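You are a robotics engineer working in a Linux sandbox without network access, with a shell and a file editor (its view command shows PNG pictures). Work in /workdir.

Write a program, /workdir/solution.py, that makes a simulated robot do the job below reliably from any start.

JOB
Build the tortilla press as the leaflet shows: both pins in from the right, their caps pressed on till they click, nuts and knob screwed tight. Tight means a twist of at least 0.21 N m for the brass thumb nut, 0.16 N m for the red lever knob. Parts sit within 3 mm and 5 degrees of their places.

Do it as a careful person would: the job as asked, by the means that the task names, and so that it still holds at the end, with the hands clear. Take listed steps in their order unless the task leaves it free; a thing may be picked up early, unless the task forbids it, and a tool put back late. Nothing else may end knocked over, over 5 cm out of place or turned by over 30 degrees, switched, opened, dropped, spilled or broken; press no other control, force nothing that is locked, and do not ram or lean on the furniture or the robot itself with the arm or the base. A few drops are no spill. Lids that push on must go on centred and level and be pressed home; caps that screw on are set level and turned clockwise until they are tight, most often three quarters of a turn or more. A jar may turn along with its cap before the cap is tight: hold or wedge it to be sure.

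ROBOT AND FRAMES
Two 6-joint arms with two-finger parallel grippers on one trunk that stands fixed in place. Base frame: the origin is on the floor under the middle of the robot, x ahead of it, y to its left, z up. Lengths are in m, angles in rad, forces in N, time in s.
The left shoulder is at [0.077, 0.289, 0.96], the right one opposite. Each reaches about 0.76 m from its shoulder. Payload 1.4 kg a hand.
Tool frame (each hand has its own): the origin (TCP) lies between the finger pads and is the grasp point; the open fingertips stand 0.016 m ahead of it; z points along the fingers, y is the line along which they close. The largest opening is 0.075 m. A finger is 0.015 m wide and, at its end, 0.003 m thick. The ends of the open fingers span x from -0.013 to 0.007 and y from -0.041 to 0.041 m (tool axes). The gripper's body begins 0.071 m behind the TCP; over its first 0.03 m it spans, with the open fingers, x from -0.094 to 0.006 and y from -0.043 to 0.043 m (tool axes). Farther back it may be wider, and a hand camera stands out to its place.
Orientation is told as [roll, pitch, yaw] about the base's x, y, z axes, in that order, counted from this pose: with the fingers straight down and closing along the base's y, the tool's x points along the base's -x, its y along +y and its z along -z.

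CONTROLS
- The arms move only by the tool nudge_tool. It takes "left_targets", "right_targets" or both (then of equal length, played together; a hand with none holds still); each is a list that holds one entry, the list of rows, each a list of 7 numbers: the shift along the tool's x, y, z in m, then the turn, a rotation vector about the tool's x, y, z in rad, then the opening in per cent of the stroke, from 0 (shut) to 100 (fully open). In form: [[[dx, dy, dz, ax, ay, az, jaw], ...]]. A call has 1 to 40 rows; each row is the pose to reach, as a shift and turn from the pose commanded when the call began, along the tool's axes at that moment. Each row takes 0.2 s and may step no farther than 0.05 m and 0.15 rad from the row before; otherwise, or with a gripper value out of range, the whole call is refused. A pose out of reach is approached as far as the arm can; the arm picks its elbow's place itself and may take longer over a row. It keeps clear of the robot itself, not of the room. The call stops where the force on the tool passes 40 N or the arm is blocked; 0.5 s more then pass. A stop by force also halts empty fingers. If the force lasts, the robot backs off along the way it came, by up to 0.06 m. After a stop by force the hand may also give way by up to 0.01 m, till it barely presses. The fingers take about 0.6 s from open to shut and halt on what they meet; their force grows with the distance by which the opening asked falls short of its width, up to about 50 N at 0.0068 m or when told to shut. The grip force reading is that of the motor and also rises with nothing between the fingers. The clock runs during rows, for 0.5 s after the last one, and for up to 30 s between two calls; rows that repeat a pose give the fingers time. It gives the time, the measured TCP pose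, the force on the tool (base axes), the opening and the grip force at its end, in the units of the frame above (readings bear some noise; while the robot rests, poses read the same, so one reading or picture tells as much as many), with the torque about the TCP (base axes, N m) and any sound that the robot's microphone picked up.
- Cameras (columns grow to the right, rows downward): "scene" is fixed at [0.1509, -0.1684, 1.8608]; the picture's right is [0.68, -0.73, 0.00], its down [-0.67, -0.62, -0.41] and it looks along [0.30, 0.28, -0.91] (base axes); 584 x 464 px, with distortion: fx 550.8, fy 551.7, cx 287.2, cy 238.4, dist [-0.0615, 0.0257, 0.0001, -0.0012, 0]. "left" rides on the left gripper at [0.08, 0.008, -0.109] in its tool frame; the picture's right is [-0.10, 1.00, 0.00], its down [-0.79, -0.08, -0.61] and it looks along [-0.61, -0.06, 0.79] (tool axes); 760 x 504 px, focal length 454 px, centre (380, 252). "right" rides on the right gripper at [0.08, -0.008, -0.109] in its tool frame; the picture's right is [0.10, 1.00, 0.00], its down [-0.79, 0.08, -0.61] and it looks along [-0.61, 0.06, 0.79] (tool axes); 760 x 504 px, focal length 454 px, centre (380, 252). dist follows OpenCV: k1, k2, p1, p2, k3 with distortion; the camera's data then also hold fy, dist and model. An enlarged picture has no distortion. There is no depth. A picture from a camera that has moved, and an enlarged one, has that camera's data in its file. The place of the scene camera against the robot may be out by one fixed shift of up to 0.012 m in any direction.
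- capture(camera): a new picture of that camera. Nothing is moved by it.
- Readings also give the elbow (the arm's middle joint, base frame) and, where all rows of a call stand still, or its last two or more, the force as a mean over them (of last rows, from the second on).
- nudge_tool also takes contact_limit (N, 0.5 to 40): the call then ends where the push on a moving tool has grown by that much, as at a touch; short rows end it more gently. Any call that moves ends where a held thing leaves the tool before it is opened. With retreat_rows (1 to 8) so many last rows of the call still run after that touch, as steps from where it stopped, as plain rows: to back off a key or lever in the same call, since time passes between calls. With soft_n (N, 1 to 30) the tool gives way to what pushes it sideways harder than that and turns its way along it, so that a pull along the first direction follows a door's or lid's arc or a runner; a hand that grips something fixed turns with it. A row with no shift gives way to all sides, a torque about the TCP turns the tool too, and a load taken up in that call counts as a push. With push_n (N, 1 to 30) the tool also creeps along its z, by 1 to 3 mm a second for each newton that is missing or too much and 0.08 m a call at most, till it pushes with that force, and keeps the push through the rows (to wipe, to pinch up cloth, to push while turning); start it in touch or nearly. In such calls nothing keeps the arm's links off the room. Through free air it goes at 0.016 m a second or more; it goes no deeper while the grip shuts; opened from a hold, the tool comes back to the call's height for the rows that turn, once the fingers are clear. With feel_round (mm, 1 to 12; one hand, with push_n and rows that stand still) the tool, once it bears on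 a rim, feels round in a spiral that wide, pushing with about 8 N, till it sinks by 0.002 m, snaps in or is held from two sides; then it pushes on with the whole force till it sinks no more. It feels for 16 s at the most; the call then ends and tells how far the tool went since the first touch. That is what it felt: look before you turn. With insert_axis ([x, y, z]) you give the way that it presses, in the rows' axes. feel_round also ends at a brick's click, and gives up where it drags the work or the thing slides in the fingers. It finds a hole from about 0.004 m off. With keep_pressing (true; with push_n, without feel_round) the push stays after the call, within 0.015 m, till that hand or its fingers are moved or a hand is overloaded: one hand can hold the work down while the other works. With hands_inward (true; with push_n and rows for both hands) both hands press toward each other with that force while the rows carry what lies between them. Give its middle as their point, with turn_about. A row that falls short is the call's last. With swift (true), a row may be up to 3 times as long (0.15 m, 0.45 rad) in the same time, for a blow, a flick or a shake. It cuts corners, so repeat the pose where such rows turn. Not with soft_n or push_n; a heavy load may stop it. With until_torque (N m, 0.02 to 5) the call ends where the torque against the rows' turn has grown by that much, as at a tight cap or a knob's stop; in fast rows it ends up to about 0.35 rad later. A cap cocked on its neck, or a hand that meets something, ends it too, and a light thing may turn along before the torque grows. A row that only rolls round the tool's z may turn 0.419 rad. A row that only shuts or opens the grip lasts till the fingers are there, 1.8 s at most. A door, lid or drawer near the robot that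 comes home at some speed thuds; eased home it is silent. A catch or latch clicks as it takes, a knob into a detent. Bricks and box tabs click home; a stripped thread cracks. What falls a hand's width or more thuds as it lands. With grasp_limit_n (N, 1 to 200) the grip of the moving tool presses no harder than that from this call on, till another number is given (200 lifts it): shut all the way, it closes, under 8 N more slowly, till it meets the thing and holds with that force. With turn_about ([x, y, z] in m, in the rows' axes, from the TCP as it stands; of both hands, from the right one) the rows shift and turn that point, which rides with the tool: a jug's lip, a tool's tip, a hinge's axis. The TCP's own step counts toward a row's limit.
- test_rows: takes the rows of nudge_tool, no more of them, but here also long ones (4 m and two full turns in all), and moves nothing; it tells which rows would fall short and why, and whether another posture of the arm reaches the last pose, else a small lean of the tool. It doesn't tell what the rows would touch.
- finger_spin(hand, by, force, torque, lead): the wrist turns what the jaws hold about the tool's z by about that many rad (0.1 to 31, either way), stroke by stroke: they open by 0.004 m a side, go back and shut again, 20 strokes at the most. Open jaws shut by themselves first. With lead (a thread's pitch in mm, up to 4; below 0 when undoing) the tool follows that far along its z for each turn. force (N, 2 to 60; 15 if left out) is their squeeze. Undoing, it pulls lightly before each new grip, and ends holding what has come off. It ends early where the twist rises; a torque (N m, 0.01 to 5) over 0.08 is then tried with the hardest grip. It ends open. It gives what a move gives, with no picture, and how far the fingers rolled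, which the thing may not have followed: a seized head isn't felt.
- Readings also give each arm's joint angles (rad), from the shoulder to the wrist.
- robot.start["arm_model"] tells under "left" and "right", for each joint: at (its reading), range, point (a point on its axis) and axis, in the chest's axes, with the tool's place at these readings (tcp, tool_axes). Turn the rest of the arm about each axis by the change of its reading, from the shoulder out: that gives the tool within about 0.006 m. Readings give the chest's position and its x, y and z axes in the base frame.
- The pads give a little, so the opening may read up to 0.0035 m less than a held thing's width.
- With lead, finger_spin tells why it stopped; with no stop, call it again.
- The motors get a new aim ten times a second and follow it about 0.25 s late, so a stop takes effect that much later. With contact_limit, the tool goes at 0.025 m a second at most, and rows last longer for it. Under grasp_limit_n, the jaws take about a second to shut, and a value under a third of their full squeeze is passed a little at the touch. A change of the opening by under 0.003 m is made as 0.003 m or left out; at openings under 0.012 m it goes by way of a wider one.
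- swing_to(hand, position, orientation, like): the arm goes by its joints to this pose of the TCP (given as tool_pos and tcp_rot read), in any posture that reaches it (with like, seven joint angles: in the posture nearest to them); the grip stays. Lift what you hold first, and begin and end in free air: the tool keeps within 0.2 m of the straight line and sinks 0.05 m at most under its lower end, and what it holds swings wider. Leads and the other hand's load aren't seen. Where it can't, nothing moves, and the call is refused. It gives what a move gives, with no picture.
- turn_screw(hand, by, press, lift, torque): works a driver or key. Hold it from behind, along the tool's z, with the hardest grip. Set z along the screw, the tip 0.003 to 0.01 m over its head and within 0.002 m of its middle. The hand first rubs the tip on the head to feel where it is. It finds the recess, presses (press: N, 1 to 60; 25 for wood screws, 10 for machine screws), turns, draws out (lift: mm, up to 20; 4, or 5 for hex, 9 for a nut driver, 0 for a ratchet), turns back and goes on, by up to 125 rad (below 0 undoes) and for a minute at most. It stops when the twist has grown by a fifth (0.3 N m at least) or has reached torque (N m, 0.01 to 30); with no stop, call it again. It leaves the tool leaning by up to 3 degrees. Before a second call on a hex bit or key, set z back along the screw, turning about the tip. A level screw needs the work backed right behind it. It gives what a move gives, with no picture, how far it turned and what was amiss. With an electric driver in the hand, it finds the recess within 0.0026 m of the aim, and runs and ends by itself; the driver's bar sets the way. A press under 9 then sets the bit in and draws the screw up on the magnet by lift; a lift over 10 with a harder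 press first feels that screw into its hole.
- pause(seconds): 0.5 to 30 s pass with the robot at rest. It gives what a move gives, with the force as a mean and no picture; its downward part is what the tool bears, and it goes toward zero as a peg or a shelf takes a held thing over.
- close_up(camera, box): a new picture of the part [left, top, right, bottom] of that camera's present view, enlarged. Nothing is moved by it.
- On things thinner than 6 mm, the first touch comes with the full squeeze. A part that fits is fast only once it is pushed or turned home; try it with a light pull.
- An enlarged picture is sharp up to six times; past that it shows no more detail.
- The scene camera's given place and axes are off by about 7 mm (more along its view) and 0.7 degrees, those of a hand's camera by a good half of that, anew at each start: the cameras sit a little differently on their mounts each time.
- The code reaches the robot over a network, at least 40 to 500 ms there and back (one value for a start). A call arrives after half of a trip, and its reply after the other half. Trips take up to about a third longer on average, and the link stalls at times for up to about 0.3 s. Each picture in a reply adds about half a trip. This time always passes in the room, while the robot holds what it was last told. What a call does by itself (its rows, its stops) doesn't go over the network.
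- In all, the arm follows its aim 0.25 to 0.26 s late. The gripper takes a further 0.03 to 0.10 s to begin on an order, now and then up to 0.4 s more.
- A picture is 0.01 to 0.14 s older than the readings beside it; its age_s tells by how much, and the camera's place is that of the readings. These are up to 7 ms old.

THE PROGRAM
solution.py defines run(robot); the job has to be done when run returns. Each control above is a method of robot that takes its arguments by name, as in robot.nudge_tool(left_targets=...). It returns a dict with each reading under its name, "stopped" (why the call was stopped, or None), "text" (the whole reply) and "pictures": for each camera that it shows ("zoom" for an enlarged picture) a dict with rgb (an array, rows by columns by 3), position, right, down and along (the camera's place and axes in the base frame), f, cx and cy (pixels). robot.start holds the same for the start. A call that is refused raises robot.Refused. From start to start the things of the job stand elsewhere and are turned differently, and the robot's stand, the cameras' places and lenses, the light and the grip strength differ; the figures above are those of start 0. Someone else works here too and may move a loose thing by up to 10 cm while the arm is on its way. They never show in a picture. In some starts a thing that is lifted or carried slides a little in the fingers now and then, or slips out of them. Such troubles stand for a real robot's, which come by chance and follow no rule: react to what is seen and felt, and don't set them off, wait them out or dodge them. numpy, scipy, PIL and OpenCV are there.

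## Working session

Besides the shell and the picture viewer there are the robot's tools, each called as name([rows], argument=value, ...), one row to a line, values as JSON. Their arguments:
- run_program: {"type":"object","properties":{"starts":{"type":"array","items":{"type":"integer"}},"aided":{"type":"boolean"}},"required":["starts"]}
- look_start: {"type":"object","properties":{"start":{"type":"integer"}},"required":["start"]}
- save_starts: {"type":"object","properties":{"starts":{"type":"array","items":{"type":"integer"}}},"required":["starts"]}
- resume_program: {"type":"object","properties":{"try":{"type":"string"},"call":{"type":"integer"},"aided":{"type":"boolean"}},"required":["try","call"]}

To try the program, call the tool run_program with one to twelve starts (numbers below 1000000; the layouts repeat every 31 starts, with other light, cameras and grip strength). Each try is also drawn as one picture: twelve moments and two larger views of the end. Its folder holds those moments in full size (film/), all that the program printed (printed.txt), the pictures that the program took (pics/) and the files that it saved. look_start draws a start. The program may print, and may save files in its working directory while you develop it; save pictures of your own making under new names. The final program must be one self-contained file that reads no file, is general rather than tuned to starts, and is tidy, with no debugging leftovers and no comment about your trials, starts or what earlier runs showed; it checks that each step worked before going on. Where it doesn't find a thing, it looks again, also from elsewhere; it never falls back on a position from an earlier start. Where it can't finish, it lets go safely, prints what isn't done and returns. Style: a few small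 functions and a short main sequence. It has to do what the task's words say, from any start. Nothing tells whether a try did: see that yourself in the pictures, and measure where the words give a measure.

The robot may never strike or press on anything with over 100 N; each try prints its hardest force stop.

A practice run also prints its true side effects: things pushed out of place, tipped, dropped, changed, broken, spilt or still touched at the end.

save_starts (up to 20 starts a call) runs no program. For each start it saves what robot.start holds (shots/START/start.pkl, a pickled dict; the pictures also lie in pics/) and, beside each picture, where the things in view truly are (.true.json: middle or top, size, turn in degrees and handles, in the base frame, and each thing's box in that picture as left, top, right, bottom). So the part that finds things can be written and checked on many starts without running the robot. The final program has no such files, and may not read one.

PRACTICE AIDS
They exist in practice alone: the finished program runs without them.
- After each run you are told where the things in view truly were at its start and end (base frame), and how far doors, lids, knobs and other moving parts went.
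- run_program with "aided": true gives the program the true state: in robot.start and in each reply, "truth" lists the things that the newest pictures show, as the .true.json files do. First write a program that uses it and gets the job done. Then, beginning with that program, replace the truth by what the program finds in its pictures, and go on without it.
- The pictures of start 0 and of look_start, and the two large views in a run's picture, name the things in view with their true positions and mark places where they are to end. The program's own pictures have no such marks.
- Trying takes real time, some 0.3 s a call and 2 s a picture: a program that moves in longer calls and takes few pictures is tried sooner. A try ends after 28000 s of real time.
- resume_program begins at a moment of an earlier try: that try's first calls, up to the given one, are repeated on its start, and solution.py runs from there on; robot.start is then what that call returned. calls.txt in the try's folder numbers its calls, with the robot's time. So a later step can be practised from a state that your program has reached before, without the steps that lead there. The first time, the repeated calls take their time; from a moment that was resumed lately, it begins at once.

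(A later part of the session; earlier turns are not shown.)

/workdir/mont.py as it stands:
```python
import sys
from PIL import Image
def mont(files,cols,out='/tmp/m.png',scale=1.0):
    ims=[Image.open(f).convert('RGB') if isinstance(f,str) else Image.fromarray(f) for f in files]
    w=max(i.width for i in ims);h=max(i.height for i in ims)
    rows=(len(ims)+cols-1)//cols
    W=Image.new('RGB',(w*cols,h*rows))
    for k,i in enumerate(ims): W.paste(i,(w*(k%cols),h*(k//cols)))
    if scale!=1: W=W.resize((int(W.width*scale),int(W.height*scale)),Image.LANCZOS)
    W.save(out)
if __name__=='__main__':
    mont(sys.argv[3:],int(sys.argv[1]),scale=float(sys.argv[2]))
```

View /tmp/m.png

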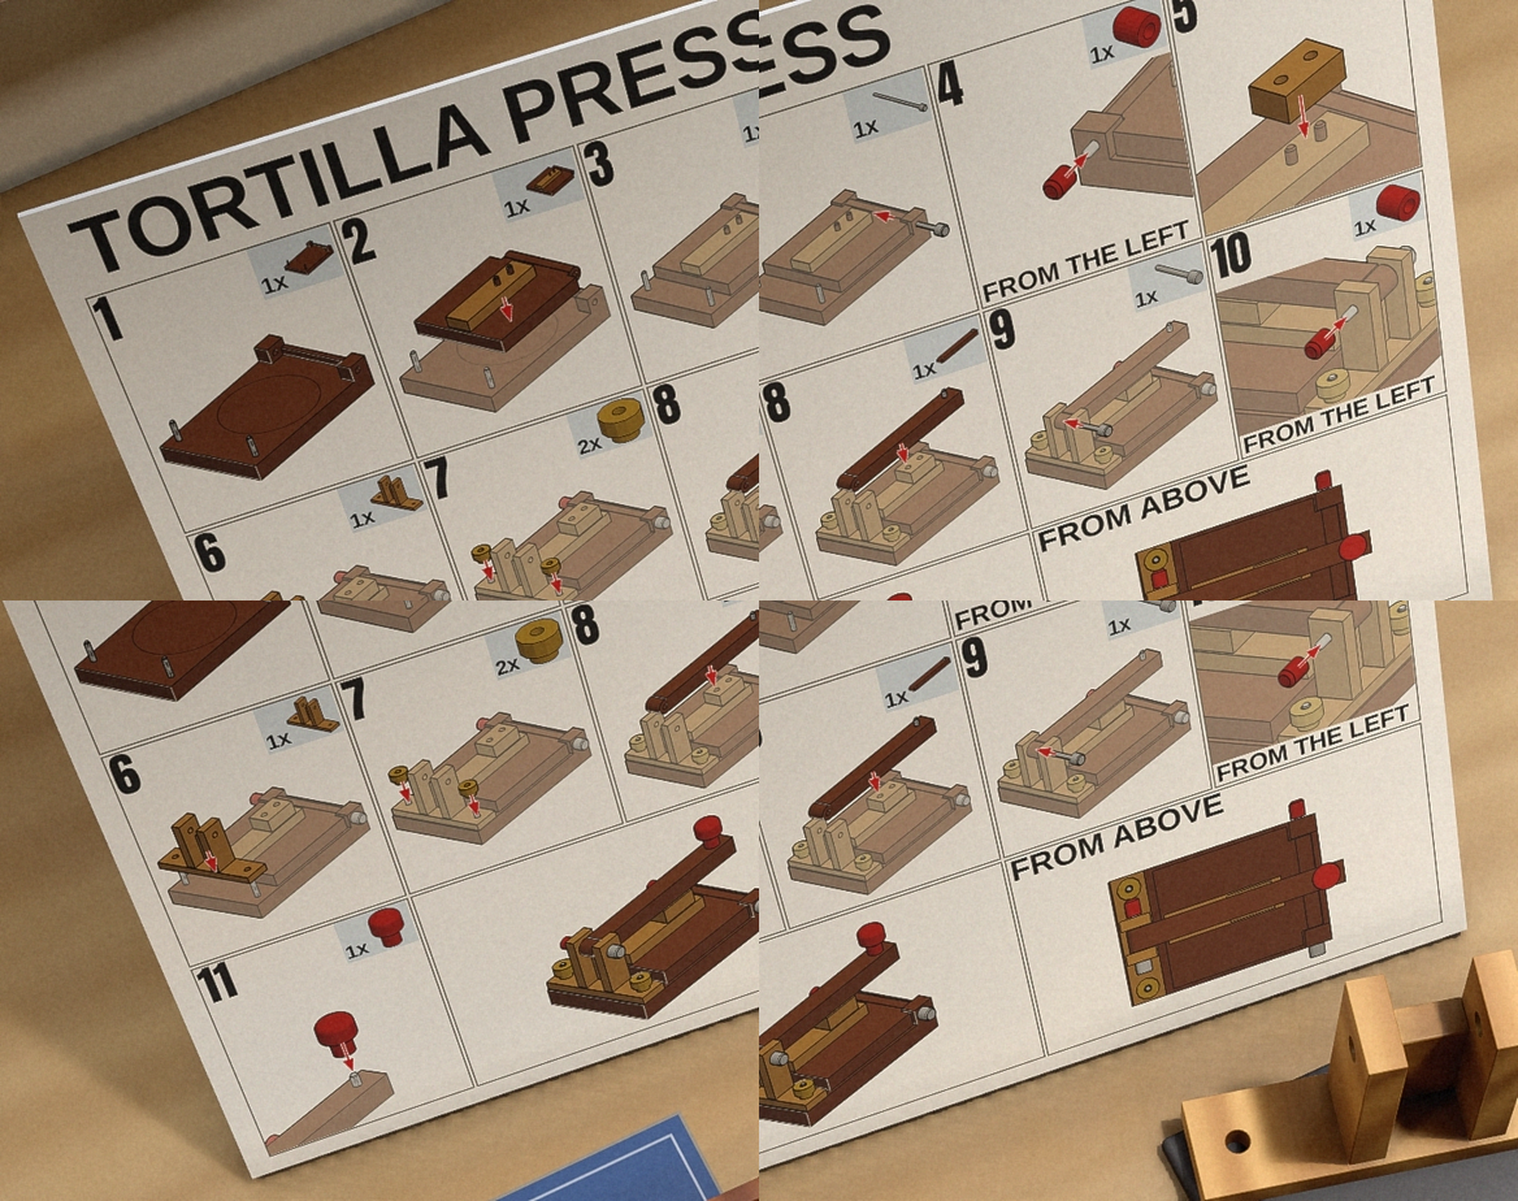

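```bash
cd /workdir; python3 mont.py 3 1.1 runs/002_start2/pics/00[5-7]_zoom.png; cat runs/002_start2/calls.txt; ls runs/002_start2/film; python3 -c "
from PIL import Image; print(Image.open('runs/002_start2/film.png').size)"
```

```text
1 0.1 s close_up
2 0.2 s close_up
3 0.4 s close_up
4 0.5 s close_up
5 0.7 s close_up
6 0.8 s close_up
7 1.0 s close_up
00_0s.png
01_0s.png
02_0s.png
03_0s.png
04_0s.png
05_0s.png
06_1s.png
07_1s.png
08_1s.png
09_1s.png
10_1s.png
11_1s.png
(1280, 1000)
```

View /tmp/m.png

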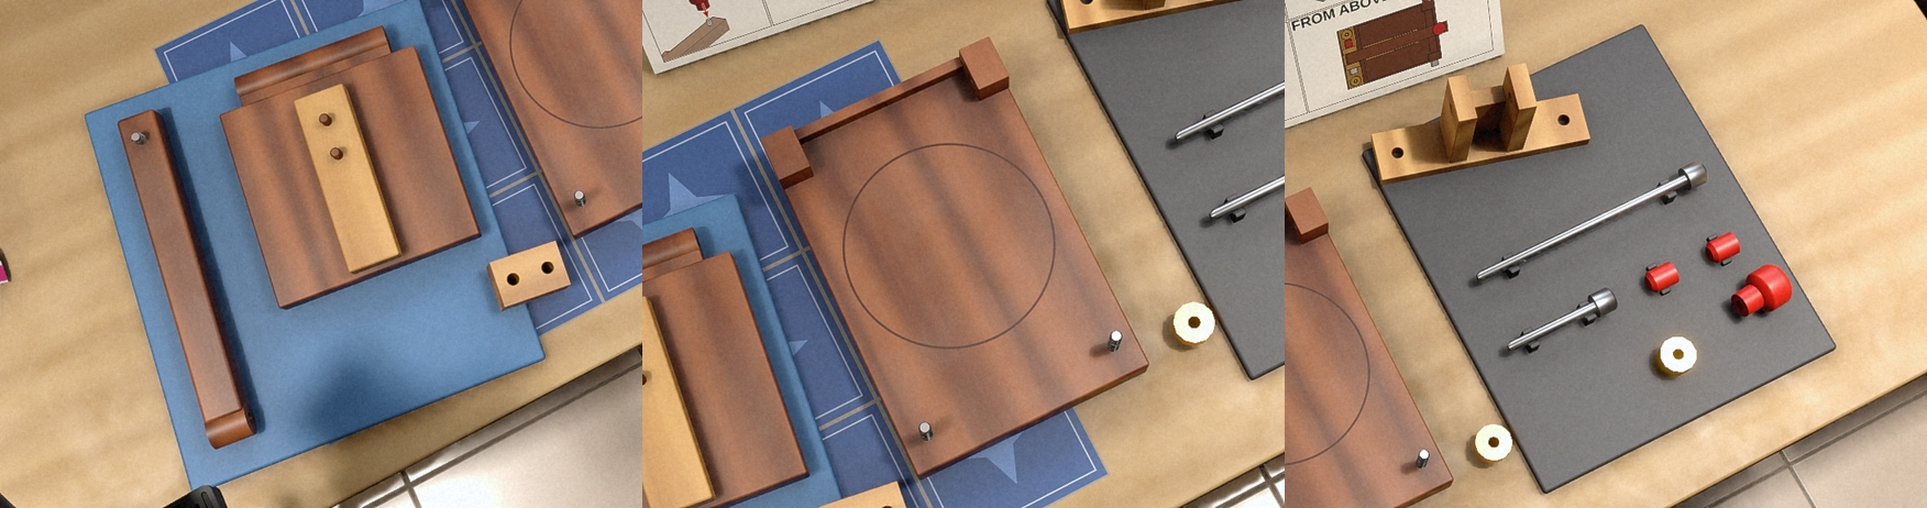

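View /workdir/runs/002_start2/film.png

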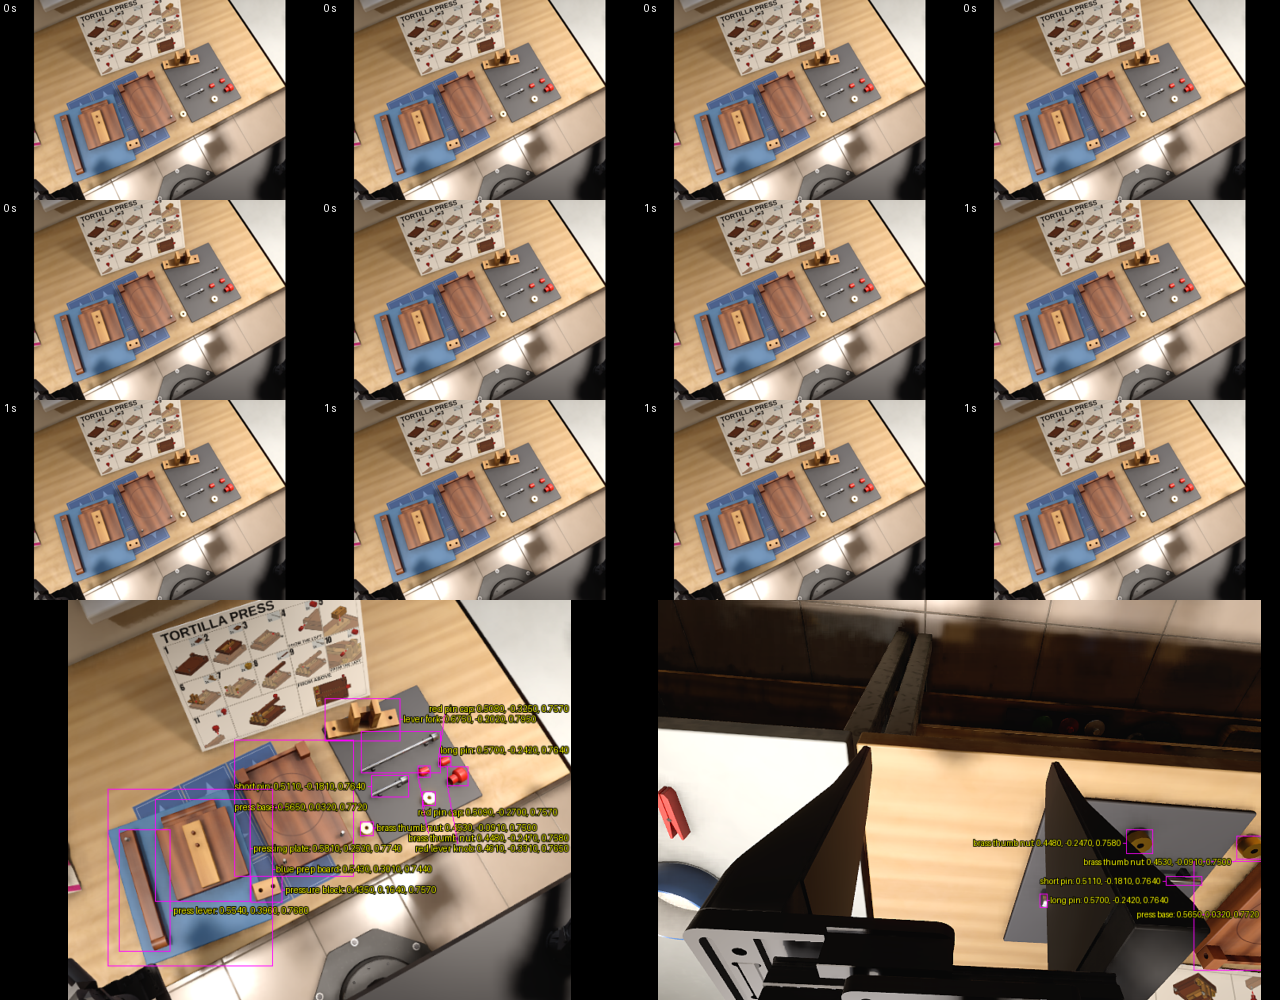

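```bash
cd /workdir; python3 -c "
import pickle,numpy as np
for s in range(16):
    d=pickle.load(open(f'shots/{s}/start.pkl','rb'))
    p=d['pictures']
    print(s,d['chest position'],d['left_tool_pos'],d['right_tool_pos'],d['arm_model']['left']['point'][0],'scene',p['scene']['position'],p['scene']['along'],p['scene']['f'],p['scene']['rgb'].shape,p['left']['f'],p['right']['f'],p['left']['rgb'].shape, 'dist' in p['left'])
"
cat > solution.py <<'E'
import time, numpy as np
def show(tag,r,t0):
    print('==',tag,'real %.1f'%(time.time()-t0),list(r.get('pictures',{}).keys()),r.get('stopped'))
    print({k:r[k] for k in r if k.startswith('right') or k=='time'})
def run(robot):
    t0=time.time()
    r=robot.nudge_tool(right_targets=[[[0,0,0,0,0,0,100]]]); show('still',r,t0); print(r['text'])
    rows=[[-0.02*i,0.02*i,0,0,0,0,100] for i in range(1,11)]
    r=robot.nudge_tool(right_targets=[rows]); show('fwd',r,t0)
    r=robot.pause(seconds=1); show('pause',r,t0)
    r=robot.nudge_tool(right_targets=[[[0,0,0,0,0,0,0]]]); show('shut',r,t0)
    for k in range(3):
        r=robot.nudge_tool(right_targets=[[[0,0,0.002,0,0,0,0]]]); show('down2',r,t0)
    for k in range(3):
        r=robot.nudge_tool(right_targets=[[[0,0.002,0,0,0,0,0]]]); show('y2',r,t0)
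    r=robot.nudge_tool(right_targets=[[[0,0,0,0,0,0,40]]*40]); show('40rows',r,t0)
    r=robot.test_rows(right_targets=[[[0,0,0,0,0,3.0,40]]]); print(r['text'])
    r=robot.capture(camera='right'); show('cap',r,t0); print(r['text'])
    r=robot.close_up(camera='right',box=[250,100,500,300]); show('zoom',r,t0); print(r['text'],r['pictures']['zoom']['rgb'].shape)
    r=robot.swing_to(hand='right',position=[0.4,-0.3,0.95],orientation=[0,0,0.5]); show('swing',r,t0); print(r['text'])
    r=robot.finger_spin(hand='right',by=3.0); show('spin',r,t0); print(r['text'])
E
```

```text
0 [0.0001, 0.0001, 0.9603] [0.3139, 0.1131, 0.9691] [0.2635, -0.4617, 0.969] [0.06, 0.3, -0.0409] scene [ 0.1509 -0.1684  1.8608] [ 0.2976  0.2756 -0.914 ] 550.8 (464, 584, 3) 453.5 453.5 (504, 760, 3) False
1 [-0.0002, 0.0001, 0.9601] [0.3085, 0.1271, 1.0047] [0.2484, -0.4765, 0.9696] [0.06, 0.3, -0.0409] scene [ 0.2254 -0.318   1.7998] [ 0.1455  0.3544 -0.9237] 589.5 (464, 584, 3) 453.5 453.5 (504, 760, 3) False
2 [-0.0001, 0.0001, 0.9599] [0.281, 0.4275, 0.9659] [0.2339, -0.491, 0.9684] [0.06, 0.3, -0.0409] scene [0.3134 0.1367 1.8527] [ 0.2233 -0.1148 -0.968 ] 592.0 (464, 584, 3) 453.5 453.5 (504, 760, 3) False
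3 [-0.0001, 0.0, 0.9601] [0.3167, 0.1054, 0.969] [0.241, -0.4832, 0.9684] [0.06, 0.3, -0.0409] scene [0.1185 0.9601 1.1012] [ 0.375  -0.8837 -0.28  ] 570.2 (464, 584, 3) 453.5 453.5 (504, 760, 3) False
4 [0.0002, 0.0, 0.9601] [0.2599, 0.4597, 0.9679] [0.2945, -0.1572, 1.0136] [0.06, 0.3, -0.0409] scene [0.0803 0.2072 1.7508] [ 0.3498 -0.0921 -0.9323] 523.9 (464, 584, 3) 453.5 453.5 (504, 760, 3) False
5 [0.0001, 0.0, 0.9601] [0.3572, 0.2963, 0.9687] [0.2944, -0.4115, 0.9673] [0.06, 0.3, -0.0409] scene [ 0.2265 -0.1051  1.8805] [ 0.1862  0.2308 -0.955 ] 592.0 (464, 584, 3) 453.5 453.5 (504, 760, 3) False
6 [0.0, -0.0, 0.9599] [0.3053, 0.1353, 0.9686] [0.2762, -0.4416, 0.9677] [0.06, 0.3, -0.0409] scene [0.0558 0.1258 2.1806] [ 0.2987 -0.0917 -0.9499] 584.5 (464, 584, 3) 453.5 453.5 (504, 760, 3) False
7 [0.0001, -0.0001, 0.9599] [0.3079, 0.1287, 1.0075] [0.3083, -0.1274, 1.0104] [0.06, 0.3, -0.0409] scene [0.2149 0.2143 1.7247] [ 0.3513 -0.1207 -0.9284] 568.6 (464, 584, 3) 453.5 453.5 (504, 760, 3) False
8 [0.0, 0.0002, 0.96] [0.285, 0.1729, 1.0207] [0.2788, -0.4338, 0.9684] [0.06, 0.3, -0.0409] scene [-0.207   1.2787  2.0041] [ 0.3668 -0.644  -0.6713] 592.0 (464, 584, 3) 453.5 453.5 (504, 760, 3) False
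9 [-0.0001, 0.0001, 0.9602] [0.3476, 0.1872, 0.9689] [0.2741, -0.4422, 1.002] [0.06, 0.3, -0.0409] scene [ 0.1981 -0.0464  1.8736] [ 0.2196  0.1651 -0.9615] 530.9 (464, 584, 3) 453.5 453.5 (504, 760, 3) False
10 [-0.0, -0.0001, 0.9599] [0.3163, 0.2352, 0.9927] [0.3214, -0.0896, 0.9691] [0.06, 0.3, -0.0409] scene [-0.0656  0.9616  1.0644] [ 0.486  -0.8404 -0.24  ] 544.4 (464, 584, 3) 453.5 453.5 (504, 760, 3) False
11 [-0.0, 0.0001, 0.9599] [0.3466, 0.1905, 0.9684] [0.2813, -0.4315, 0.9664] [0.06, 0.3, -0.0409] scene [ 0.2511 -0.1318  1.8838] [ 0.1679  0.2652 -0.9495] 552.0 (464, 584, 3) 453.5 453.5 (504, 760, 3) False
12 [-0.0001, 0.0001, 0.96] [0.2684, 0.0501, 0.969] [0.329, -0.2176, 0.9685] [0.06, 0.3, -0.0409] scene [0.0897 0.1061 1.7606] [ 0.2989 -0.0642 -0.9521] 553.8 (464, 584, 3) 453.5 453.5 (504, 760, 3) False
13 [0.0001, -0.0001, 0.9599] [0.258, 0.0896, 1.0099] [0.263, -0.4556, 0.9898] [0.06, 0.3, -0.0409] scene [0.0229 0.048  2.1983] [ 0.3056 -0.0217 -0.9519] 565.2 (464, 584, 3) 453.5 453.5 (504, 760, 3) False
14 [-0.0001, -0.0001, 0.9597] [0.2568, 0.0915, 1.0174] [0.3034, -0.1383, 0.9689] [0.06, 0.3, -0.0409] scene [0.0498 0.0613 1.7424] [ 0.2919  0.0566 -0.9548] 478.4 (464, 584, 3) 453.5 453.5 (504, 760, 3) False
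15 [0.0, -0.0001, 0.9599] [0.271, 0.0339, 0.9687] [0.3196, -0.231, 0.9689] [0.06, 0.3, -0.0409] scene [0.1894 0.8586 1.47  ] [ 0.2546 -0.6959 -0.6715] 421.0 (464, 584, 3) 453.5 453.5 (504, 760, 3) False
```

run_program(starts=[0])

```text
start 0: the program ran to its end; ended at 25 s after 16 calls; force stops 0; side effects: none; picture: runs/003_start0/film.png
truly, at the start (base frame, m): press base middle [0.536, 0.133, 0.772], turned -91.0 degrees; pressing plate middle [0.6, 0.342, 0.774], turned -174.0 degrees; pressure block middle [0.438, 0.378, 0.759], turned -153.0 degrees; lever fork middle [0.654, -0.128, 0.795], turned -92.0 degrees; press lever middle [0.484, 0.577, 0.765], turned -65.0 degrees; long pin middle [0.564, -0.137, 0.764], turned -2.0 degrees; short pin middle [0.505, -0.075, 0.764], turned -2.0 degrees; red pin cap middle [0.502, -0.164, 0.757], turned 178.0 degrees; red pin cap middle [0.5, -0.219, 0.757], turned 178.0 degrees; brass thumb nut middle [0.408, -0.018, 0.758], turned 40.0 degrees; brass thumb nut middle [0.4, -0.096, 0.758], turned 113.0 degrees; red lever knob middle [0.445, -0.227, 0.765], turned -106.0 degrees; red peg middle [0.46, -0.715, 0.748], turned -6.0 degrees; black prep board middle [0.548, -0.136, 0.752], turned -92.0 degrees; green peg middle [0.465, -0.77, 0.748], turned 5.0 degrees; blue prep board middle [0.55, 0.4, 0.744], turned -90.0 degrees
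truly, at the end (base frame, m): press base middle [0.536, 0.133, 0.772], turned -91.0 degrees; pressing plate middle [0.6, 0.342, 0.774], turned -174.0 degrees; pressure block middle [0.438, 0.378, 0.759], turned -153.0 degrees; lever fork middle [0.654, -0.128, 0.795], turned -92.0 degrees; press lever middle [0.484, 0.577, 0.765], turned -65.0 degrees; long pin middle [0.564, -0.137, 0.764], turned -2.0 degrees; short pin middle [0.505, -0.075, 0.764], turned -2.0 degrees; red pin cap middle [0.502, -0.164, 0.757], turned 178.0 degrees; red pin cap middle [0.5, -0.219, 0.757], turned 178.0 degrees; brass thumb nut middle [0.408, -0.018, 0.758], turned 40.0 degrees; brass thumb nut middle [0.4, -0.096, 0.758], turned 113.0 degrees; red lever knob middle [0.445, -0.227, 0.765], turned -106.0 degrees; black prep board middle [0.548, -0.136, 0.752], turned -92.0 degrees; blue prep board middle [0.55, 0.4, 0.744], turned -90.0 degrees
m'] None
{}
2.52 times; it has an f, cx and cy of its own (504, 760, 3)
== swing real 10.8 [] None
{'time': 21.1, 'right_tool_pos': [0.3991, -0.2996, 0.9493], 'right_tcp_rot': [0.002, 0.009, 0.496], 'right_contact_force': [1.4, -0.4, 0.1], 'right_wrist_torque': [-0.04, 0.02, 0.0], 'right_grip_width': 0.0299, 'right_gripper_force': 0.1, 'right_joint angles': [0.058, 0.422, 0.0, 1.433, 1.293, 1.573, -0.438], 'right_elbow': [0.188, -0.2931, 1.2009]}
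time: 21.1
left_tool_pos: [0.3138, 0.113, 0.9691]
left_tcp_rot: [-0.007, 0.002, -0.004]
left_contact_force: [-0.5, 0.4, 0.5]
left_wrist_torque: [0.0, 0.0, 0.0]
left_grip_width: 0.075
left_gripper_force: 0.1
left_joint angles: [0.559, 0.302, 0.0, 1.52, 1.316, 1.564, 0.553]
left_elbow: [0.144, 0.248, 1.212]
right_tool_pos: [0.3991, -0.2996, 0.9493]
right_tcp_rot: [0.002, 0.009, 0.496]
right_contact_force: [1.4, -0.4, 0.1]
right_wrist_torque: [-0.04, 0.02, 0.0]
right_grip_width: 0.0299
right_gripper_force: 0.1
right_joint angles: [0.058, 0.422, 0.0, 1.433, 1.293, 1.573, -0.438]
right_elbow: [0.188, -0.2931, 1.2009]
chest position: [0.0001, 0.0001, 0.9603]
chest axes: [[1.0, 0.0, 0.0], [0.0, 1.0, 0.0], [0.0, 0.0, 1.0]]
== spin real 12.4 [] the jaws are shut, and hold nothing
{'time': 24.6, 'right_tool_pos': [0.3997, -0.3003, 0.9496], 'right_tcp_rot': [0.0, 0.004, 0.497], 'right_contact_force': [-0.1, -0.2, -0.6], 'right_mean force': [-0.1, 0.03, 0.11], 'right_wrist_torque': [-0.03, 0.02, -0.01], 'right_grip_width': 0.0, 'right_gripper_force': 0.0, 'right_joint angles': [0.056, 0.421, 0.0, 1.435, 1.29, 1.573, -0.442], 'right_elbow': [0.188, -0.2931, 1.2009]}
time: 24.6
left_tool_pos: [0.3138, 0.113, 0.9691]
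left_tcp_rot: [-0.007, 0.002, -0.004]
left_contact_force: [0.2, 0.4, 0.4]
left_mean force: [0.13, -0.09, -0.02]
left_wrist_torque: [0.04, 0.02, -0.02]
left_grip_width: 0.075
left_gripper_force: 0.1
left_joint angles: [0.559, 0.302, 0.0, 1.52, 1.316, 1.564, 0.553]
left_elbow: [0.144, 0.248, 1.212]
right_tool_pos: [0.3997, -0.3003, 0.9496]
right_tcp_rot: [0.0, 0.004, 0.497]
right_contact_force: [-0.1, -0.2, -0.6]
right_mean force: [-0.1, 0.03, 0.11]
right_wrist_torque: [-0.03, 0.02, -0.01]
right_grip_width: 0.0
right_gripper_force: 0.0
right_joint angles: [0.056, 0.421, 0.0, 1.435, 1.29, 1.573, -0.442]
right_elbow: [0.188, -0.2931, 1.2009]
chest position: [0.0001, 0.0001, 0.9603]
chest axes: [[1.0, 0.0, 0.0], [0.0, 1.0, 0.0], [0.0, 0.0, 1.0]]
fingers rolled: 0.0
strokes: 0
stopped: the jaws are shut, and hold nothing
```

```bash
cd /workdir; grep -v '^left\|^chest\|elbow:' runs/003_start0/printed.txt | head -48 | cut -c1-330 | sed 's/right_//g'; ls runs/003_start0/pics | tr '\n' ' '
```

```text
== still real 0.4 [] None
{'time': 0.8, 'tool_pos': [0.2633, -0.4619, 0.969], 'tcp_rot': [-0.009, 0.002, -0.003], 'contact_force': [0.2, -0.2, -0.8], 'mean force': [-0.06, -0.23, -0.05], 'wrist_torque': [-0.01, -0.02, -0.01], 'grip_width': 0.075, 'gripper_force': 0.0, 'joint angles': [-0.576, 0.087, 0.0, 1.
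time: 0.8
tool_pos: [0.2633, -0.4619, 0.969]
tcp_rot: [-0.009, 0.002, -0.003]
contact_force: [0.2, -0.2, -0.8]
mean force: [-0.06, -0.23, -0.05]
wrist_torque: [-0.01, -0.02, -0.01]
grip_width: 0.075
gripper_force: 0.0
joint angles: [-0.576, 0.087, 0.0, 1.778, 1.272, 1.58, -0.571]
right joints allow a turn about the tool's z of: [2.793, -1.396]
== fwd real 1.5 [] None
{'time': 3.4, 'tool_pos': [0.4837, -0.2652, 0.9644], 'tcp_rot': [0.007, -0.103, 0.002], 'contact_force': [-2.9, -1.4, -1.4], 'wrist_torque': [0.04, -0.25, -0.03], 'grip_width': 0.075, 'gripper_force': 0.0, 'joint angles': [0.075, 0.737, 0.0, 0.867, 1.436, 1.573, 0.073], 'elbow': [0
== pause real 2.2 [] None
{'time': 4.9, 'tool_pos': [0.4841, -0.2651, 0.9648], 'tcp_rot': [0.007, -0.105, 0.002], 'contact_force': [-3.4, -0.7, -1.0], 'mean force': [-2.77, -0.12, -1.86], 'wrist_torque': [0.07, -0.23, 0.0], 'grip_width': 0.075, 'gripper_force': 0.1, 'joint angles': [0.075, 0.737, 0.0, 0.864
== shut real 2.7 [] None
{'time': 6.1, 'tool_pos': [0.4789, -0.2663, 0.9633], 'tcp_rot': [0.003, -0.089, 0.0], 'contact_force': [1.6, 0.0, -0.2], 'mean force': [0.63, -0.08, -0.6], 'wrist_torque': [0.05, -0.22, 0.0], 'grip_width': 0.0, 'gripper_force': 38.4, 'joint angles': [0.073, 0.726, 0.0, 0.888, 1.438
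== down2 real 3.4 [] None
{'time': 7.1, 'tool_pos': [0.4777, -0.2652, 0.9625], 'tcp_rot': [0.004, -0.084, -0.002], 'contact_force': [-2.7, -1.1, -1.4], 'wrist_torque': [0.02, -0.19, 0.03], 'grip_width': 0.0, 'gripper_force': 38.4, 'joint angles': [0.075, 0.724, 0.0, 0.895, 1.438, 1.573, 0.077], 'elbow': [0.
== down2 real 3.8 [] None
{'time': 7.8, 'tool_pos': [0.472, -0.2668, 0.9579], 'tcp_rot': [0.002, -0.06, -0.004], 'contact_force': [2.4, -0.2, 1.1], 'wrist_torque': [0.02, -0.1, -0.04], 'grip_width': 0.0, 'gripper_force': 38.4, 'joint angles': [0.073, 0.723, 0.0, 0.922, 1.44, 1.574, 0.077], 'elbow': [0.2539,
== down2 real 4.2 [] None
{'time': 8.6, 'tool_pos': [0.4678, -0.2672, 0.9559], 'tcp_rot': [0.0, -0.044, -0.003], 'contact_force': [0.9, 0.7, -0.7], 'wrist_torque': [0.02, -0.12, 0.01], 'grip_width': 0.0, 'gripper_force': 38.1, 'joint angles': [0.073, 0.716, 0.0, 0.941, 1.442, 1.574, 0.077], 'elbow': [0.2531
== y2 real 4.6 [] None
{'time': 9.4, 'tool_pos': [0.4675, -0.2661, 0.9559], 'tcp_rot': [0.0, -0.044, -0.002], 'contact_force': [0.0, 0.2, 0.1], 'wrist_torque': [-0.01, -0.1, -0.01], 'grip_width': 0.0, 'gripper_force': 38.5, 'joint angles': [0.077, 0.716, 0.0, 0.941, 1.442, 1.574, 0.079], 'elbow': [0.253,
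== y2 real 4.9 [] None
{'time': 10.2, 'tool_pos': [0.4674, -0.2645, 0.9558], 'tcp_rot': [0.0, -0.042, -0.002], 'contact_force': [1.3, -0.2, -0.3], 'wrist_torque': [0.04, -0.1, 0.01], 'grip_width': 0.0, 'gripper_force': 38.6, 'joint angles': [0.08, 0.716, 0.0, 0.942, 1.442, 1.574, 0.082], 'elbow': [0.253,
== y2 real 5.3 [] None
{'time': 10.9, 'tool_pos': [0.466, -0.2624, 0.9573], 'tcp_rot': [0.0, -0.043, -0.002], 'contact_force': [2.3, 0.8, 0.9], 'wrist_torque': [0.03, -0.09, -0.01], 'grip_width': 0.0, 'gripper_force': 38.3, 'joint angles': [0.084, 0.71, 0.0, 0.946, 1.443, 1.574, 0.086], 'elbow': [0.2511,
== 40rows real 8.9 [] None
{'time': 19.7, 'tool_pos': [0.466, -0.2625, 0.9576], 'tcp_rot': [-0.001, -0.043, 0.0], 'contact_force': [0.7, 0.0, -0.3], 'mean force': [0.83, -0.01, -0.4], 'wrist_torque': [0.0, -0.07, 0.0], 'grip_width': 0.0299, 'gripper_force': 0.2, 'joint angles': [0.086, 0.709, 0.0, 0.946, 1.4
right hand would fall short: row 1 (row 1: joint 6 at its end (1 is at the shoulder); short by 0.003 m and 0.942 rad; no clear posture reaches the last pose from here)
== cap real 9.7 ['right'] None
{}
taken
== zoom real 10.2 ['zoom'] None
{}
2.52 times; it has an f, cx and cy of its own (504, 760, 3)
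== swing real 10.8 [] None
{'time': 21.1, 'tool_pos': [0.3991, -0.2996, 0.9493], 'tcp_rot': [0.002, 0.009, 0.496], 'contact_force': [1.4, -0.4, 0.1], 'wrist_torque': [-0.04, 0.02, 0.0], 'grip_width': 0.0299, 'gripper_force': 0.1, 'joint angles': [0.058, 0.422, 0.0, 1.433, 1.293, 1.573, -0.438], 'elbow': [0.1
time: 21.1
tool_pos: [0.3991, -0.2996, 0.9493]
tcp_rot: [0.002, 0.009, 0.496]
contact_force: [1.4, -0.4, 0.1]
wrist_torque: [-0.04, 0.02, 0.0]
grip_width: 0.0299
gripper_force: 0.1
000_left.json 000_left.png 000_right.json 000_right.png 000_scene.json 000_scene.png 015_right.json 015_right.png 016_zoom.json 016_zoom.png 
```

```bash
cd /workdir; cat > kin0.py <<'E'
import pickle, numpy as np
from scipy.spatial.transform import Rotation as Rot
np.set_printoptions(precision=4,suppress=True,linewidth=160)
def rot(v): return Rot.from_rotvec(v).as_matrix()
for s in [0,3,7]:
  d=pickle.load(open(f'shots/{s}/start.pkl','rb'))
  for side in ['left','right']:
    m=d['arm_model'][side]
    idx=[0,1,3,4,5,6]
    P=np.array(m['point'])[idx];A=np.array(m['axis'])[idx];q0=np.array(m['at'])[idx]
    q=np.array([0,0,np.pi/2,np.pi/2,np.pi/2,0])
    R=np.eye(3);t=np.zeros(3);out=[]
    for p,a,dq in zip(P,A,q-q0):
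        out.append((R@p+t,R@a))
        r=rot(a/np.linalg.norm(a)*dq); t=R@(p-r@p)+t; R=R@r
    print(s,side,' '.join(str(o[0]) for o in out)); 
    if s==0: print('    ',' '.join(str(o[1].round(3)) for o in out))
    print('    tcp',R@m['tcp']+t,(R@np.array(m['tool_axes']).T).round(4).ravel())
E
python3 kin0.py
python3 - <<'E'
from PIL import Image
import sys; sys.path.insert(0,'/workdir')
from mont import mont
import numpy as np
a=np.array(Image.open('/workdir/runs/003_start0/pics/015_right.png'))
b=np.array(Image.open('/workdir/shots/10/pics/000_scene.png'))
mont([a,b],2)
E
```

```text
0 left [ 0.06    0.3    -0.0409] [0.08 0.3  0.  ] [0.08  0.3   0.264] [0.325  0.2999 0.324 ] [0.3645 0.3    0.25  ] [0.325  0.3    0.2147]
     [ 0.  0. -1.] [0. 1. 0.] [ 0.  1. -0.] [ 0.  1. -0.] [ 1. -0.  0.] [-0.  0.  1.]
    tcp [0.281  0.3    0.0837] [-1.      0.0001  0.0001  0.0001  1.     -0.0001 -0.0001 -0.0001 -1.    ]
0 right [ 0.06   -0.3    -0.0409] [ 0.08 -0.3   0.  ] [ 0.08  -0.3    0.264] [ 0.325  -0.3     0.3239] [ 0.3645 -0.3     0.25  ] [ 0.325  -0.3     0.2146]
     [0. 0. 1.] [0. 1. 0.] [ 0.  1. -0.] [ 0.  1. -0.] [-1.  0.  0.] [-0. -0. -1.]
    tcp [ 0.281  -0.3     0.0837] [-1.      0.0001 -0.0001  0.      1.     -0.      0.0001 -0.     -1.    ]
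3 left [ 0.06    0.3    -0.0409] [0.08 0.3  0.  ] [0.08   0.3    0.2641] [0.325 0.3   0.324] [0.3645 0.3    0.2501] [0.325  0.3    0.2147]
    tcp [0.281  0.3001 0.0838] [-1.      0.0001  0.      0.      1.     -0.0001 -0.     -0.0001 -1.    ]
3 right [ 0.06   -0.3    -0.0409] [ 0.0801 -0.3    -0.    ] [ 0.08  -0.3    0.264] [ 0.325  -0.2999  0.324 ] [ 0.3645 -0.3     0.25  ] [ 0.325  -0.2999  0.2147]
    tcp [ 0.2809 -0.3     0.0837] [-1.     -0.     -0.      0.      1.0001  0.0001  0.0001  0.0001 -1.    ]
7 left [ 0.06    0.3    -0.0409] [0.08 0.3  0.  ] [0.08  0.3   0.264] [0.325 0.3   0.324] [0.3645 0.3    0.25  ] [0.325  0.3    0.2147]
    tcp [0.281  0.3    0.0837] [-1. -0. -0. -0.  1. -0. -0. -0. -1.]
7 right [ 0.06   -0.3    -0.0409] [ 0.08   -0.2999 -0.    ] [ 0.08  -0.3    0.264] [ 0.3251 -0.3     0.324 ] [ 0.3645 -0.3     0.25  ] [ 0.325  -0.3     0.2147]
    tcp [ 0.281  -0.3     0.0837] [-1.      0.0001 -0.0001  0.0001  1.     -0.0001  0.0002 -0.0001 -1.    ]
```

View /tmp/m.png

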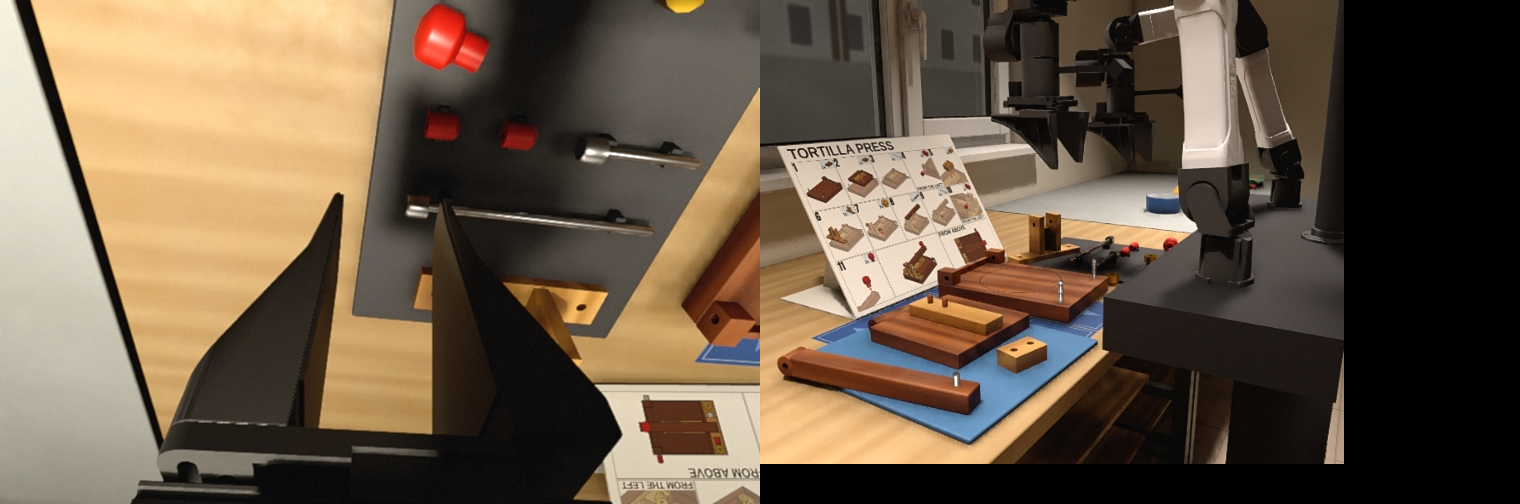

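```bash
cd /workdir; cat > solution.py <<'E'
import numpy as np, pickle
def run(robot):
    s=robot.start; c=s['pictures']['scene']
    things=s['truth']
    if isinstance(things,dict): print(things.keys())
    log=[]
    T={}
    def collect(t):
        if isinstance(t,dict):
            if 'name' in t: T[(t['name'],tuple(t['centre']))]=t
            else:
                for v in t.values(): collect(v)
        elif isinstance(t,list):
            for v in t: collect(v)
    collect(things)
    def zoom(p,size,tag):
        d=np.array(p)-c['position']; z=d@c['along']
        u=c['cx']+c['f']*(d@c['right'])/z; v=c['cy']+c['f']*(d@c['down'])/z
        w=max(size*c['f']/z,98)/2; h=w*464/584
        u=min(max(u,w),584-w); v=min(max(v,h),464-h)
        r=robot.close_up(camera='scene',box=[int(u-w),int(v-h),int(u+w),int(v+h)])
        log.append((tag,r['pictures']['zoom']))
    for (n,p),t in T.items():
        if n in('press base','pressing plate','press lever','long pin'): zoom(p,0.34,n)
        if n in('pressure block','lever fork','short pin','red lever knob'): zoom(p,0.2,n)
    for side in('left','right'): zoom(np.array(s[side+'_tool_pos'])+[0,0,.08],0.3,side)
    pickle.dump((list(T.values()),log,{k:v for k,v in s.items() if k!='pictures'}),open('log.pkl','wb'))
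E
```

```text
(no output)
```

run_program(starts=[3,10,4,15], aided=true)

```text
start 3: the program ran to its end; ended at 4 s after 10 calls; force stops 0; side effects: none; picture: runs/004_start3/film.png
truly, at the start (base frame, m): press base middle [0.459, 0.066, 0.772], turned -97.0 degrees; pressing plate middle [0.443, 0.267, 0.774], turned -88.0 degrees; pressure block middle [0.3, 0.293, 0.759], turned 123.0 degrees; lever fork middle [0.555, -0.17, 0.795], turned -90.0 degrees; press lever middle [0.508, 0.506, 0.765], turned -104.0 degrees; long pin middle [0.466, -0.181, 0.764], turned 0.0 degrees; short pin middle [0.405, -0.121, 0.764], turned 0.0 degrees; red pin cap middle [0.404, -0.21, 0.757], turned 180.0 degrees; red pin cap middle [0.404, -0.265, 0.757], turned 180.0 degrees; brass thumb nut middle [0.312, -0.079, 0.758], turned 32.0 degrees; brass thumb nut middle [0.357, -0.188, 0.758], turned -21.0 degrees; red lever knob middle [0.317, -0.241, 0.765], turned 167.0 degrees; blue prep board middle [0.43, 0.342, 0.744], turned -88.0 degrees; red peg middle [0.36, -0.765, 0.748], turned -6.0 degrees; black prep board middle [0.45, -0.18, 0.752], turned -90.0 degrees; green peg middle [0.365, -0.82, 0.748], turned 5.0 degrees
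truly, at the end (base frame, m): press base middle [0.459, 0.066, 0.772], turned -97.0 degrees; pressing plate middle [0.443, 0.267, 0.774], turned -88.0 degrees; pressure block middle [0.3, 0.293, 0.759], turned 123.0 degrees; lever fork middle [0.555, -0.17, 0.795], turned -90.0 degrees; press lever middle [0.508, 0.506, 0.765], turned -104.0 degrees; long pin middle [0.466, -0.181, 0.764], turned 0.0 degrees; short pin middle [0.405, -0.121, 0.764], turned 0.0 degrees; red pin cap middle [0.404, -0.21, 0.757], turned 180.0 degrees; red pin cap middle [0.404, -0.265, 0.757], turned 180.0 degrees; brass thumb nut middle [0.312, -0.079, 0.758], turned 32.0 degrees; brass thumb nut middle [0.357, -0.188, 0.758], turned -21.0 degrees; red lever knob middle [0.317, -0.241, 0.765], turned 167.0 degrees; blue prep board middle [0.43, 0.342, 0.744], turned -88.0 degrees; red peg middle [0.36, -0.765, 0.748], turned -6.0 degrees; black prep board middle [0.45, -0.18, 0.752], turned -90.0 degrees; green peg middle [0.365, -0.82, 0.748], turned 5.0 degrees

start 10: the program ran to its end; ended at 2 s after 10 calls; force stops 0; side effects: none; picture: runs/004_start10/film.png
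truly, at the start (base frame, m): press base middle [0.417, 0.196, 0.772], turned -87.0 degrees; pressing plate middle [0.422, 0.402, 0.774], turned -92.0 degrees; pressure block middle [0.275, 0.426, 0.759], turned -15.0 degrees; lever fork middle [0.502, -0.022, 0.795], turned -111.0 degrees; press lever middle [0.388, 0.569, 0.768], turned 100.0 degrees; long pin middle [0.415, -0.081, 0.764], turned 0.0 degrees; short pin middle [0.355, -0.021, 0.764], turned 0.0 degrees; red pin cap middle [0.354, -0.11, 0.757], turned 180.0 degrees; red pin cap middle [0.354, -0.165, 0.757], turned 180.0 degrees; brass thumb nut middle [0.31, 0.061, 0.75], turned -174.0 degrees; brass thumb nut middle [0.282, -0.075, 0.758], turned -163.0 degrees; red lever knob middle [0.275, -0.186, 0.765], turned -78.0 degrees; black prep board middle [0.4, -0.08, 0.752], turned -90.0 degrees; blue prep board middle [0.38, 0.449, 0.744], turned -92.0 degrees; press leaflet middle [0.679, 0.216, 0.873], turned -90.0 degrees
truly, at the end (base frame, m): press base middle [0.417, 0.196, 0.772], turned -87.0 degrees; pressing plate middle [0.422, 0.402, 0.774], turned -92.0 degrees; pressure block middle [0.275, 0.426, 0.759], turned -15.0 degrees; lever fork middle [0.502, -0.022, 0.795], turned -111.0 degrees; press lever middle [0.388, 0.569, 0.768], turned 100.0 degrees; long pin middle [0.415, -0.081, 0.764], turned 0.0 degrees; short pin middle [0.355, -0.021, 0.764], turned 0.0 degrees; red pin cap middle [0.354, -0.11, 0.757], turned 180.0 degrees; red pin cap middle [0.354, -0.165, 0.757], turned 180.0 degrees; brass thumb nut middle [0.31, 0.061, 0.75], turned -174.0 degrees; brass thumb nut middle [0.282, -0.075, 0.758], turned -163.0 degrees; red lever knob middle [0.275, -0.186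, 0.765], turned -78.0 degrees; black prep board middle [0.4, -0.08, 0.752], turned -90.0 degrees; blue prep board middle [0.38, 0.449, 0.744], turned -92.0 degrees; press leaflet middle [0.679, 0.216, 0.873], turned -90.0 degrees

start 4: the program ran to its end; ended at 3 s after 10 calls; force stops 0; side effects: none; picture: runs/004_start4/film.png
truly, at the start (base frame, m): press base middle [0.449, 0.118, 0.772], turned -94.0 degrees; pressing plate middle [0.494, 0.352, 0.774], turned -91.0 degrees; pressure block middle [0.336, 0.36, 0.759], turned 8.0 degrees; lever fork middle [0.587, -0.125, 0.795], turned -90.0 degrees; press lever middle [0.454, 0.493, 0.768], turned -91.0 degrees; long pin middle [0.465, -0.131, 0.764], turned 0.0 degrees; short pin middle [0.405, -0.071, 0.764], turned 0.0 degrees; red pin cap middle [0.404, -0.16, 0.757], turned 180.0 degrees; red pin cap middle [0.404, -0.215, 0.757], turned 180.0 degrees; brass thumb nut middle [0.306, -0.034, 0.758], turned -144.0 degrees; brass thumb nut middle [0.331, -0.094, 0.758], turned -147.0 degrees; red lever knob middle [0.327, -0.205, 0.765], turned 45.0 degrees; blue prep board middle [0.451, 0.398, 0.744], turned -91.0 degrees; black prep board middle [0.45, -0.13, 0.752], turned -90.0 degrees
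truly, at the end (base frame, m): press base middle [0.449, 0.118, 0.772], turned -94.0 degrees; pressing plate middle [0.494, 0.352, 0.774], turned -91.0 degrees; pressure block middle [0.336, 0.36, 0.759], turned 8.0 degrees; lever fork middle [0.587, -0.125, 0.795], turned -90.0 degrees; press lever middle [0.454, 0.493, 0.768], turned -91.0 degrees; long pin middle [0.465, -0.131, 0.764], turned 0.0 degrees; short pin middle [0.405, -0.071, 0.764], turned 0.0 degrees; red pin cap middle [0.404, -0.16, 0.757], turned 180.0 degrees; red pin cap middle [0.404, -0.215, 0.757], turned 180.0 degrees; brass thumb nut middle [0.306, -0.034, 0.758], turned -144.0 degrees; brass thumb nut middle [0.331, -0.094, 0.758], turned -147.0 degrees; red lever knob middle [0.327, -0.205, 0.765], turned 45.0 degrees; blue prep board middle [0.451, 0.398, 0.744], turned -91.0 degrees; black prep board middle [0.45, -0.13, 0.752], turned -90.0 degrees

start 15: the program ran to its end; ended at 3 s after 10 calls; force stops 0; side effects: none; picture: runs/004_start15/film.png
truly, at the start (base frame, m): press base middle [0.488, 0.021, 0.772], turned -88.0 degrees; pressing plate middle [0.552, 0.252, 0.774], turned -89.0 degrees; pressure block middle [0.4, 0.219, 0.759], turned 1.0 degrees; lever fork middle [0.633, -0.22, 0.795], turned -179.0 degrees; press lever middle [0.466, 0.476, 0.766], turned 169.0 degrees; long pin middle [0.515, -0.231, 0.764], turned 0.0 degrees; short pin middle [0.455, -0.171, 0.764], turned 0.0 degrees; red pin cap middle [0.454, -0.26, 0.757], turned 180.0 degrees; red pin cap middle [0.454, -0.315, 0.757], turned 180.0 degrees; brass thumb nut middle [0.355, -0.106, 0.758], turned 70.0 degrees; brass thumb nut middle [0.39, -0.215,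 0.758], turned -90.0 degrees; red lever knob middle [0.37, -0.327, 0.765], turned 148.0 degrees; black prep board middle [0.5, -0.23, 0.752], turned -90.0 degrees; blue prep board middle [0.508, 0.296, 0.744], turned -89.0 degrees
truly, at the end (base frame, m): press base middle [0.488, 0.021, 0.772], turned -88.0 degrees; pressing plate middle [0.552, 0.252, 0.774], turned -89.0 degrees; pressure block middle [0.4, 0.219, 0.759], turned 1.0 degrees; lever fork middle [0.633, -0.22, 0.795], turned -179.0 degrees; press lever middle [0.466, 0.476, 0.766], turned 169.0 degrees; long pin middle [0.515, -0.231, 0.764], turned 0.0 degrees; short pin middle [0.455, -0.171, 0.764], turned 0.0 degrees; red pin cap middle [0.454, -0.26, 0.757], turned 180.0 degrees; red pin cap middle [0.454, -0.315, 0.757], turned 180.0 degrees; brass thumb nut middle [0.355, -0.106, 0.758], turned 70.0 degrees; brass thumb nut middle [0.39, -0.215, 0.758], turned -90.0 degrees; red lever knob middle [0.37, -0.327, 0.765], turned 148.0 degrees; black prep board middle [0.5, -0.23, 0.752], turned -90.0 degrees; blue prep board middle [0.508, 0.296, 0.744], turned -89.0 degrees
```

```bash
cd /workdir; python3 - <<'E'
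import pickle
from mont import mont
def L(s): return dict(pickle.load(open(f'runs/004_start{s}/log.pkl','rb'))[1])
a,b,c,d=L(3),L(10),L(4),L(15)
mont([a['press base'],a['pressing plate'],a['lever fork'],b['press base'],b['press lever'],b['lever fork'],d['lever fork'],a['left'],b['left']].__class__(x['rgb'] for x in [a['press base'],a['pressing plate'],a['lever fork'],b['press base'],b['press lever'],b['lever fork'],d['lever fork'],a['left'],b['left']]),3)
E
```

```text
(no output)
```

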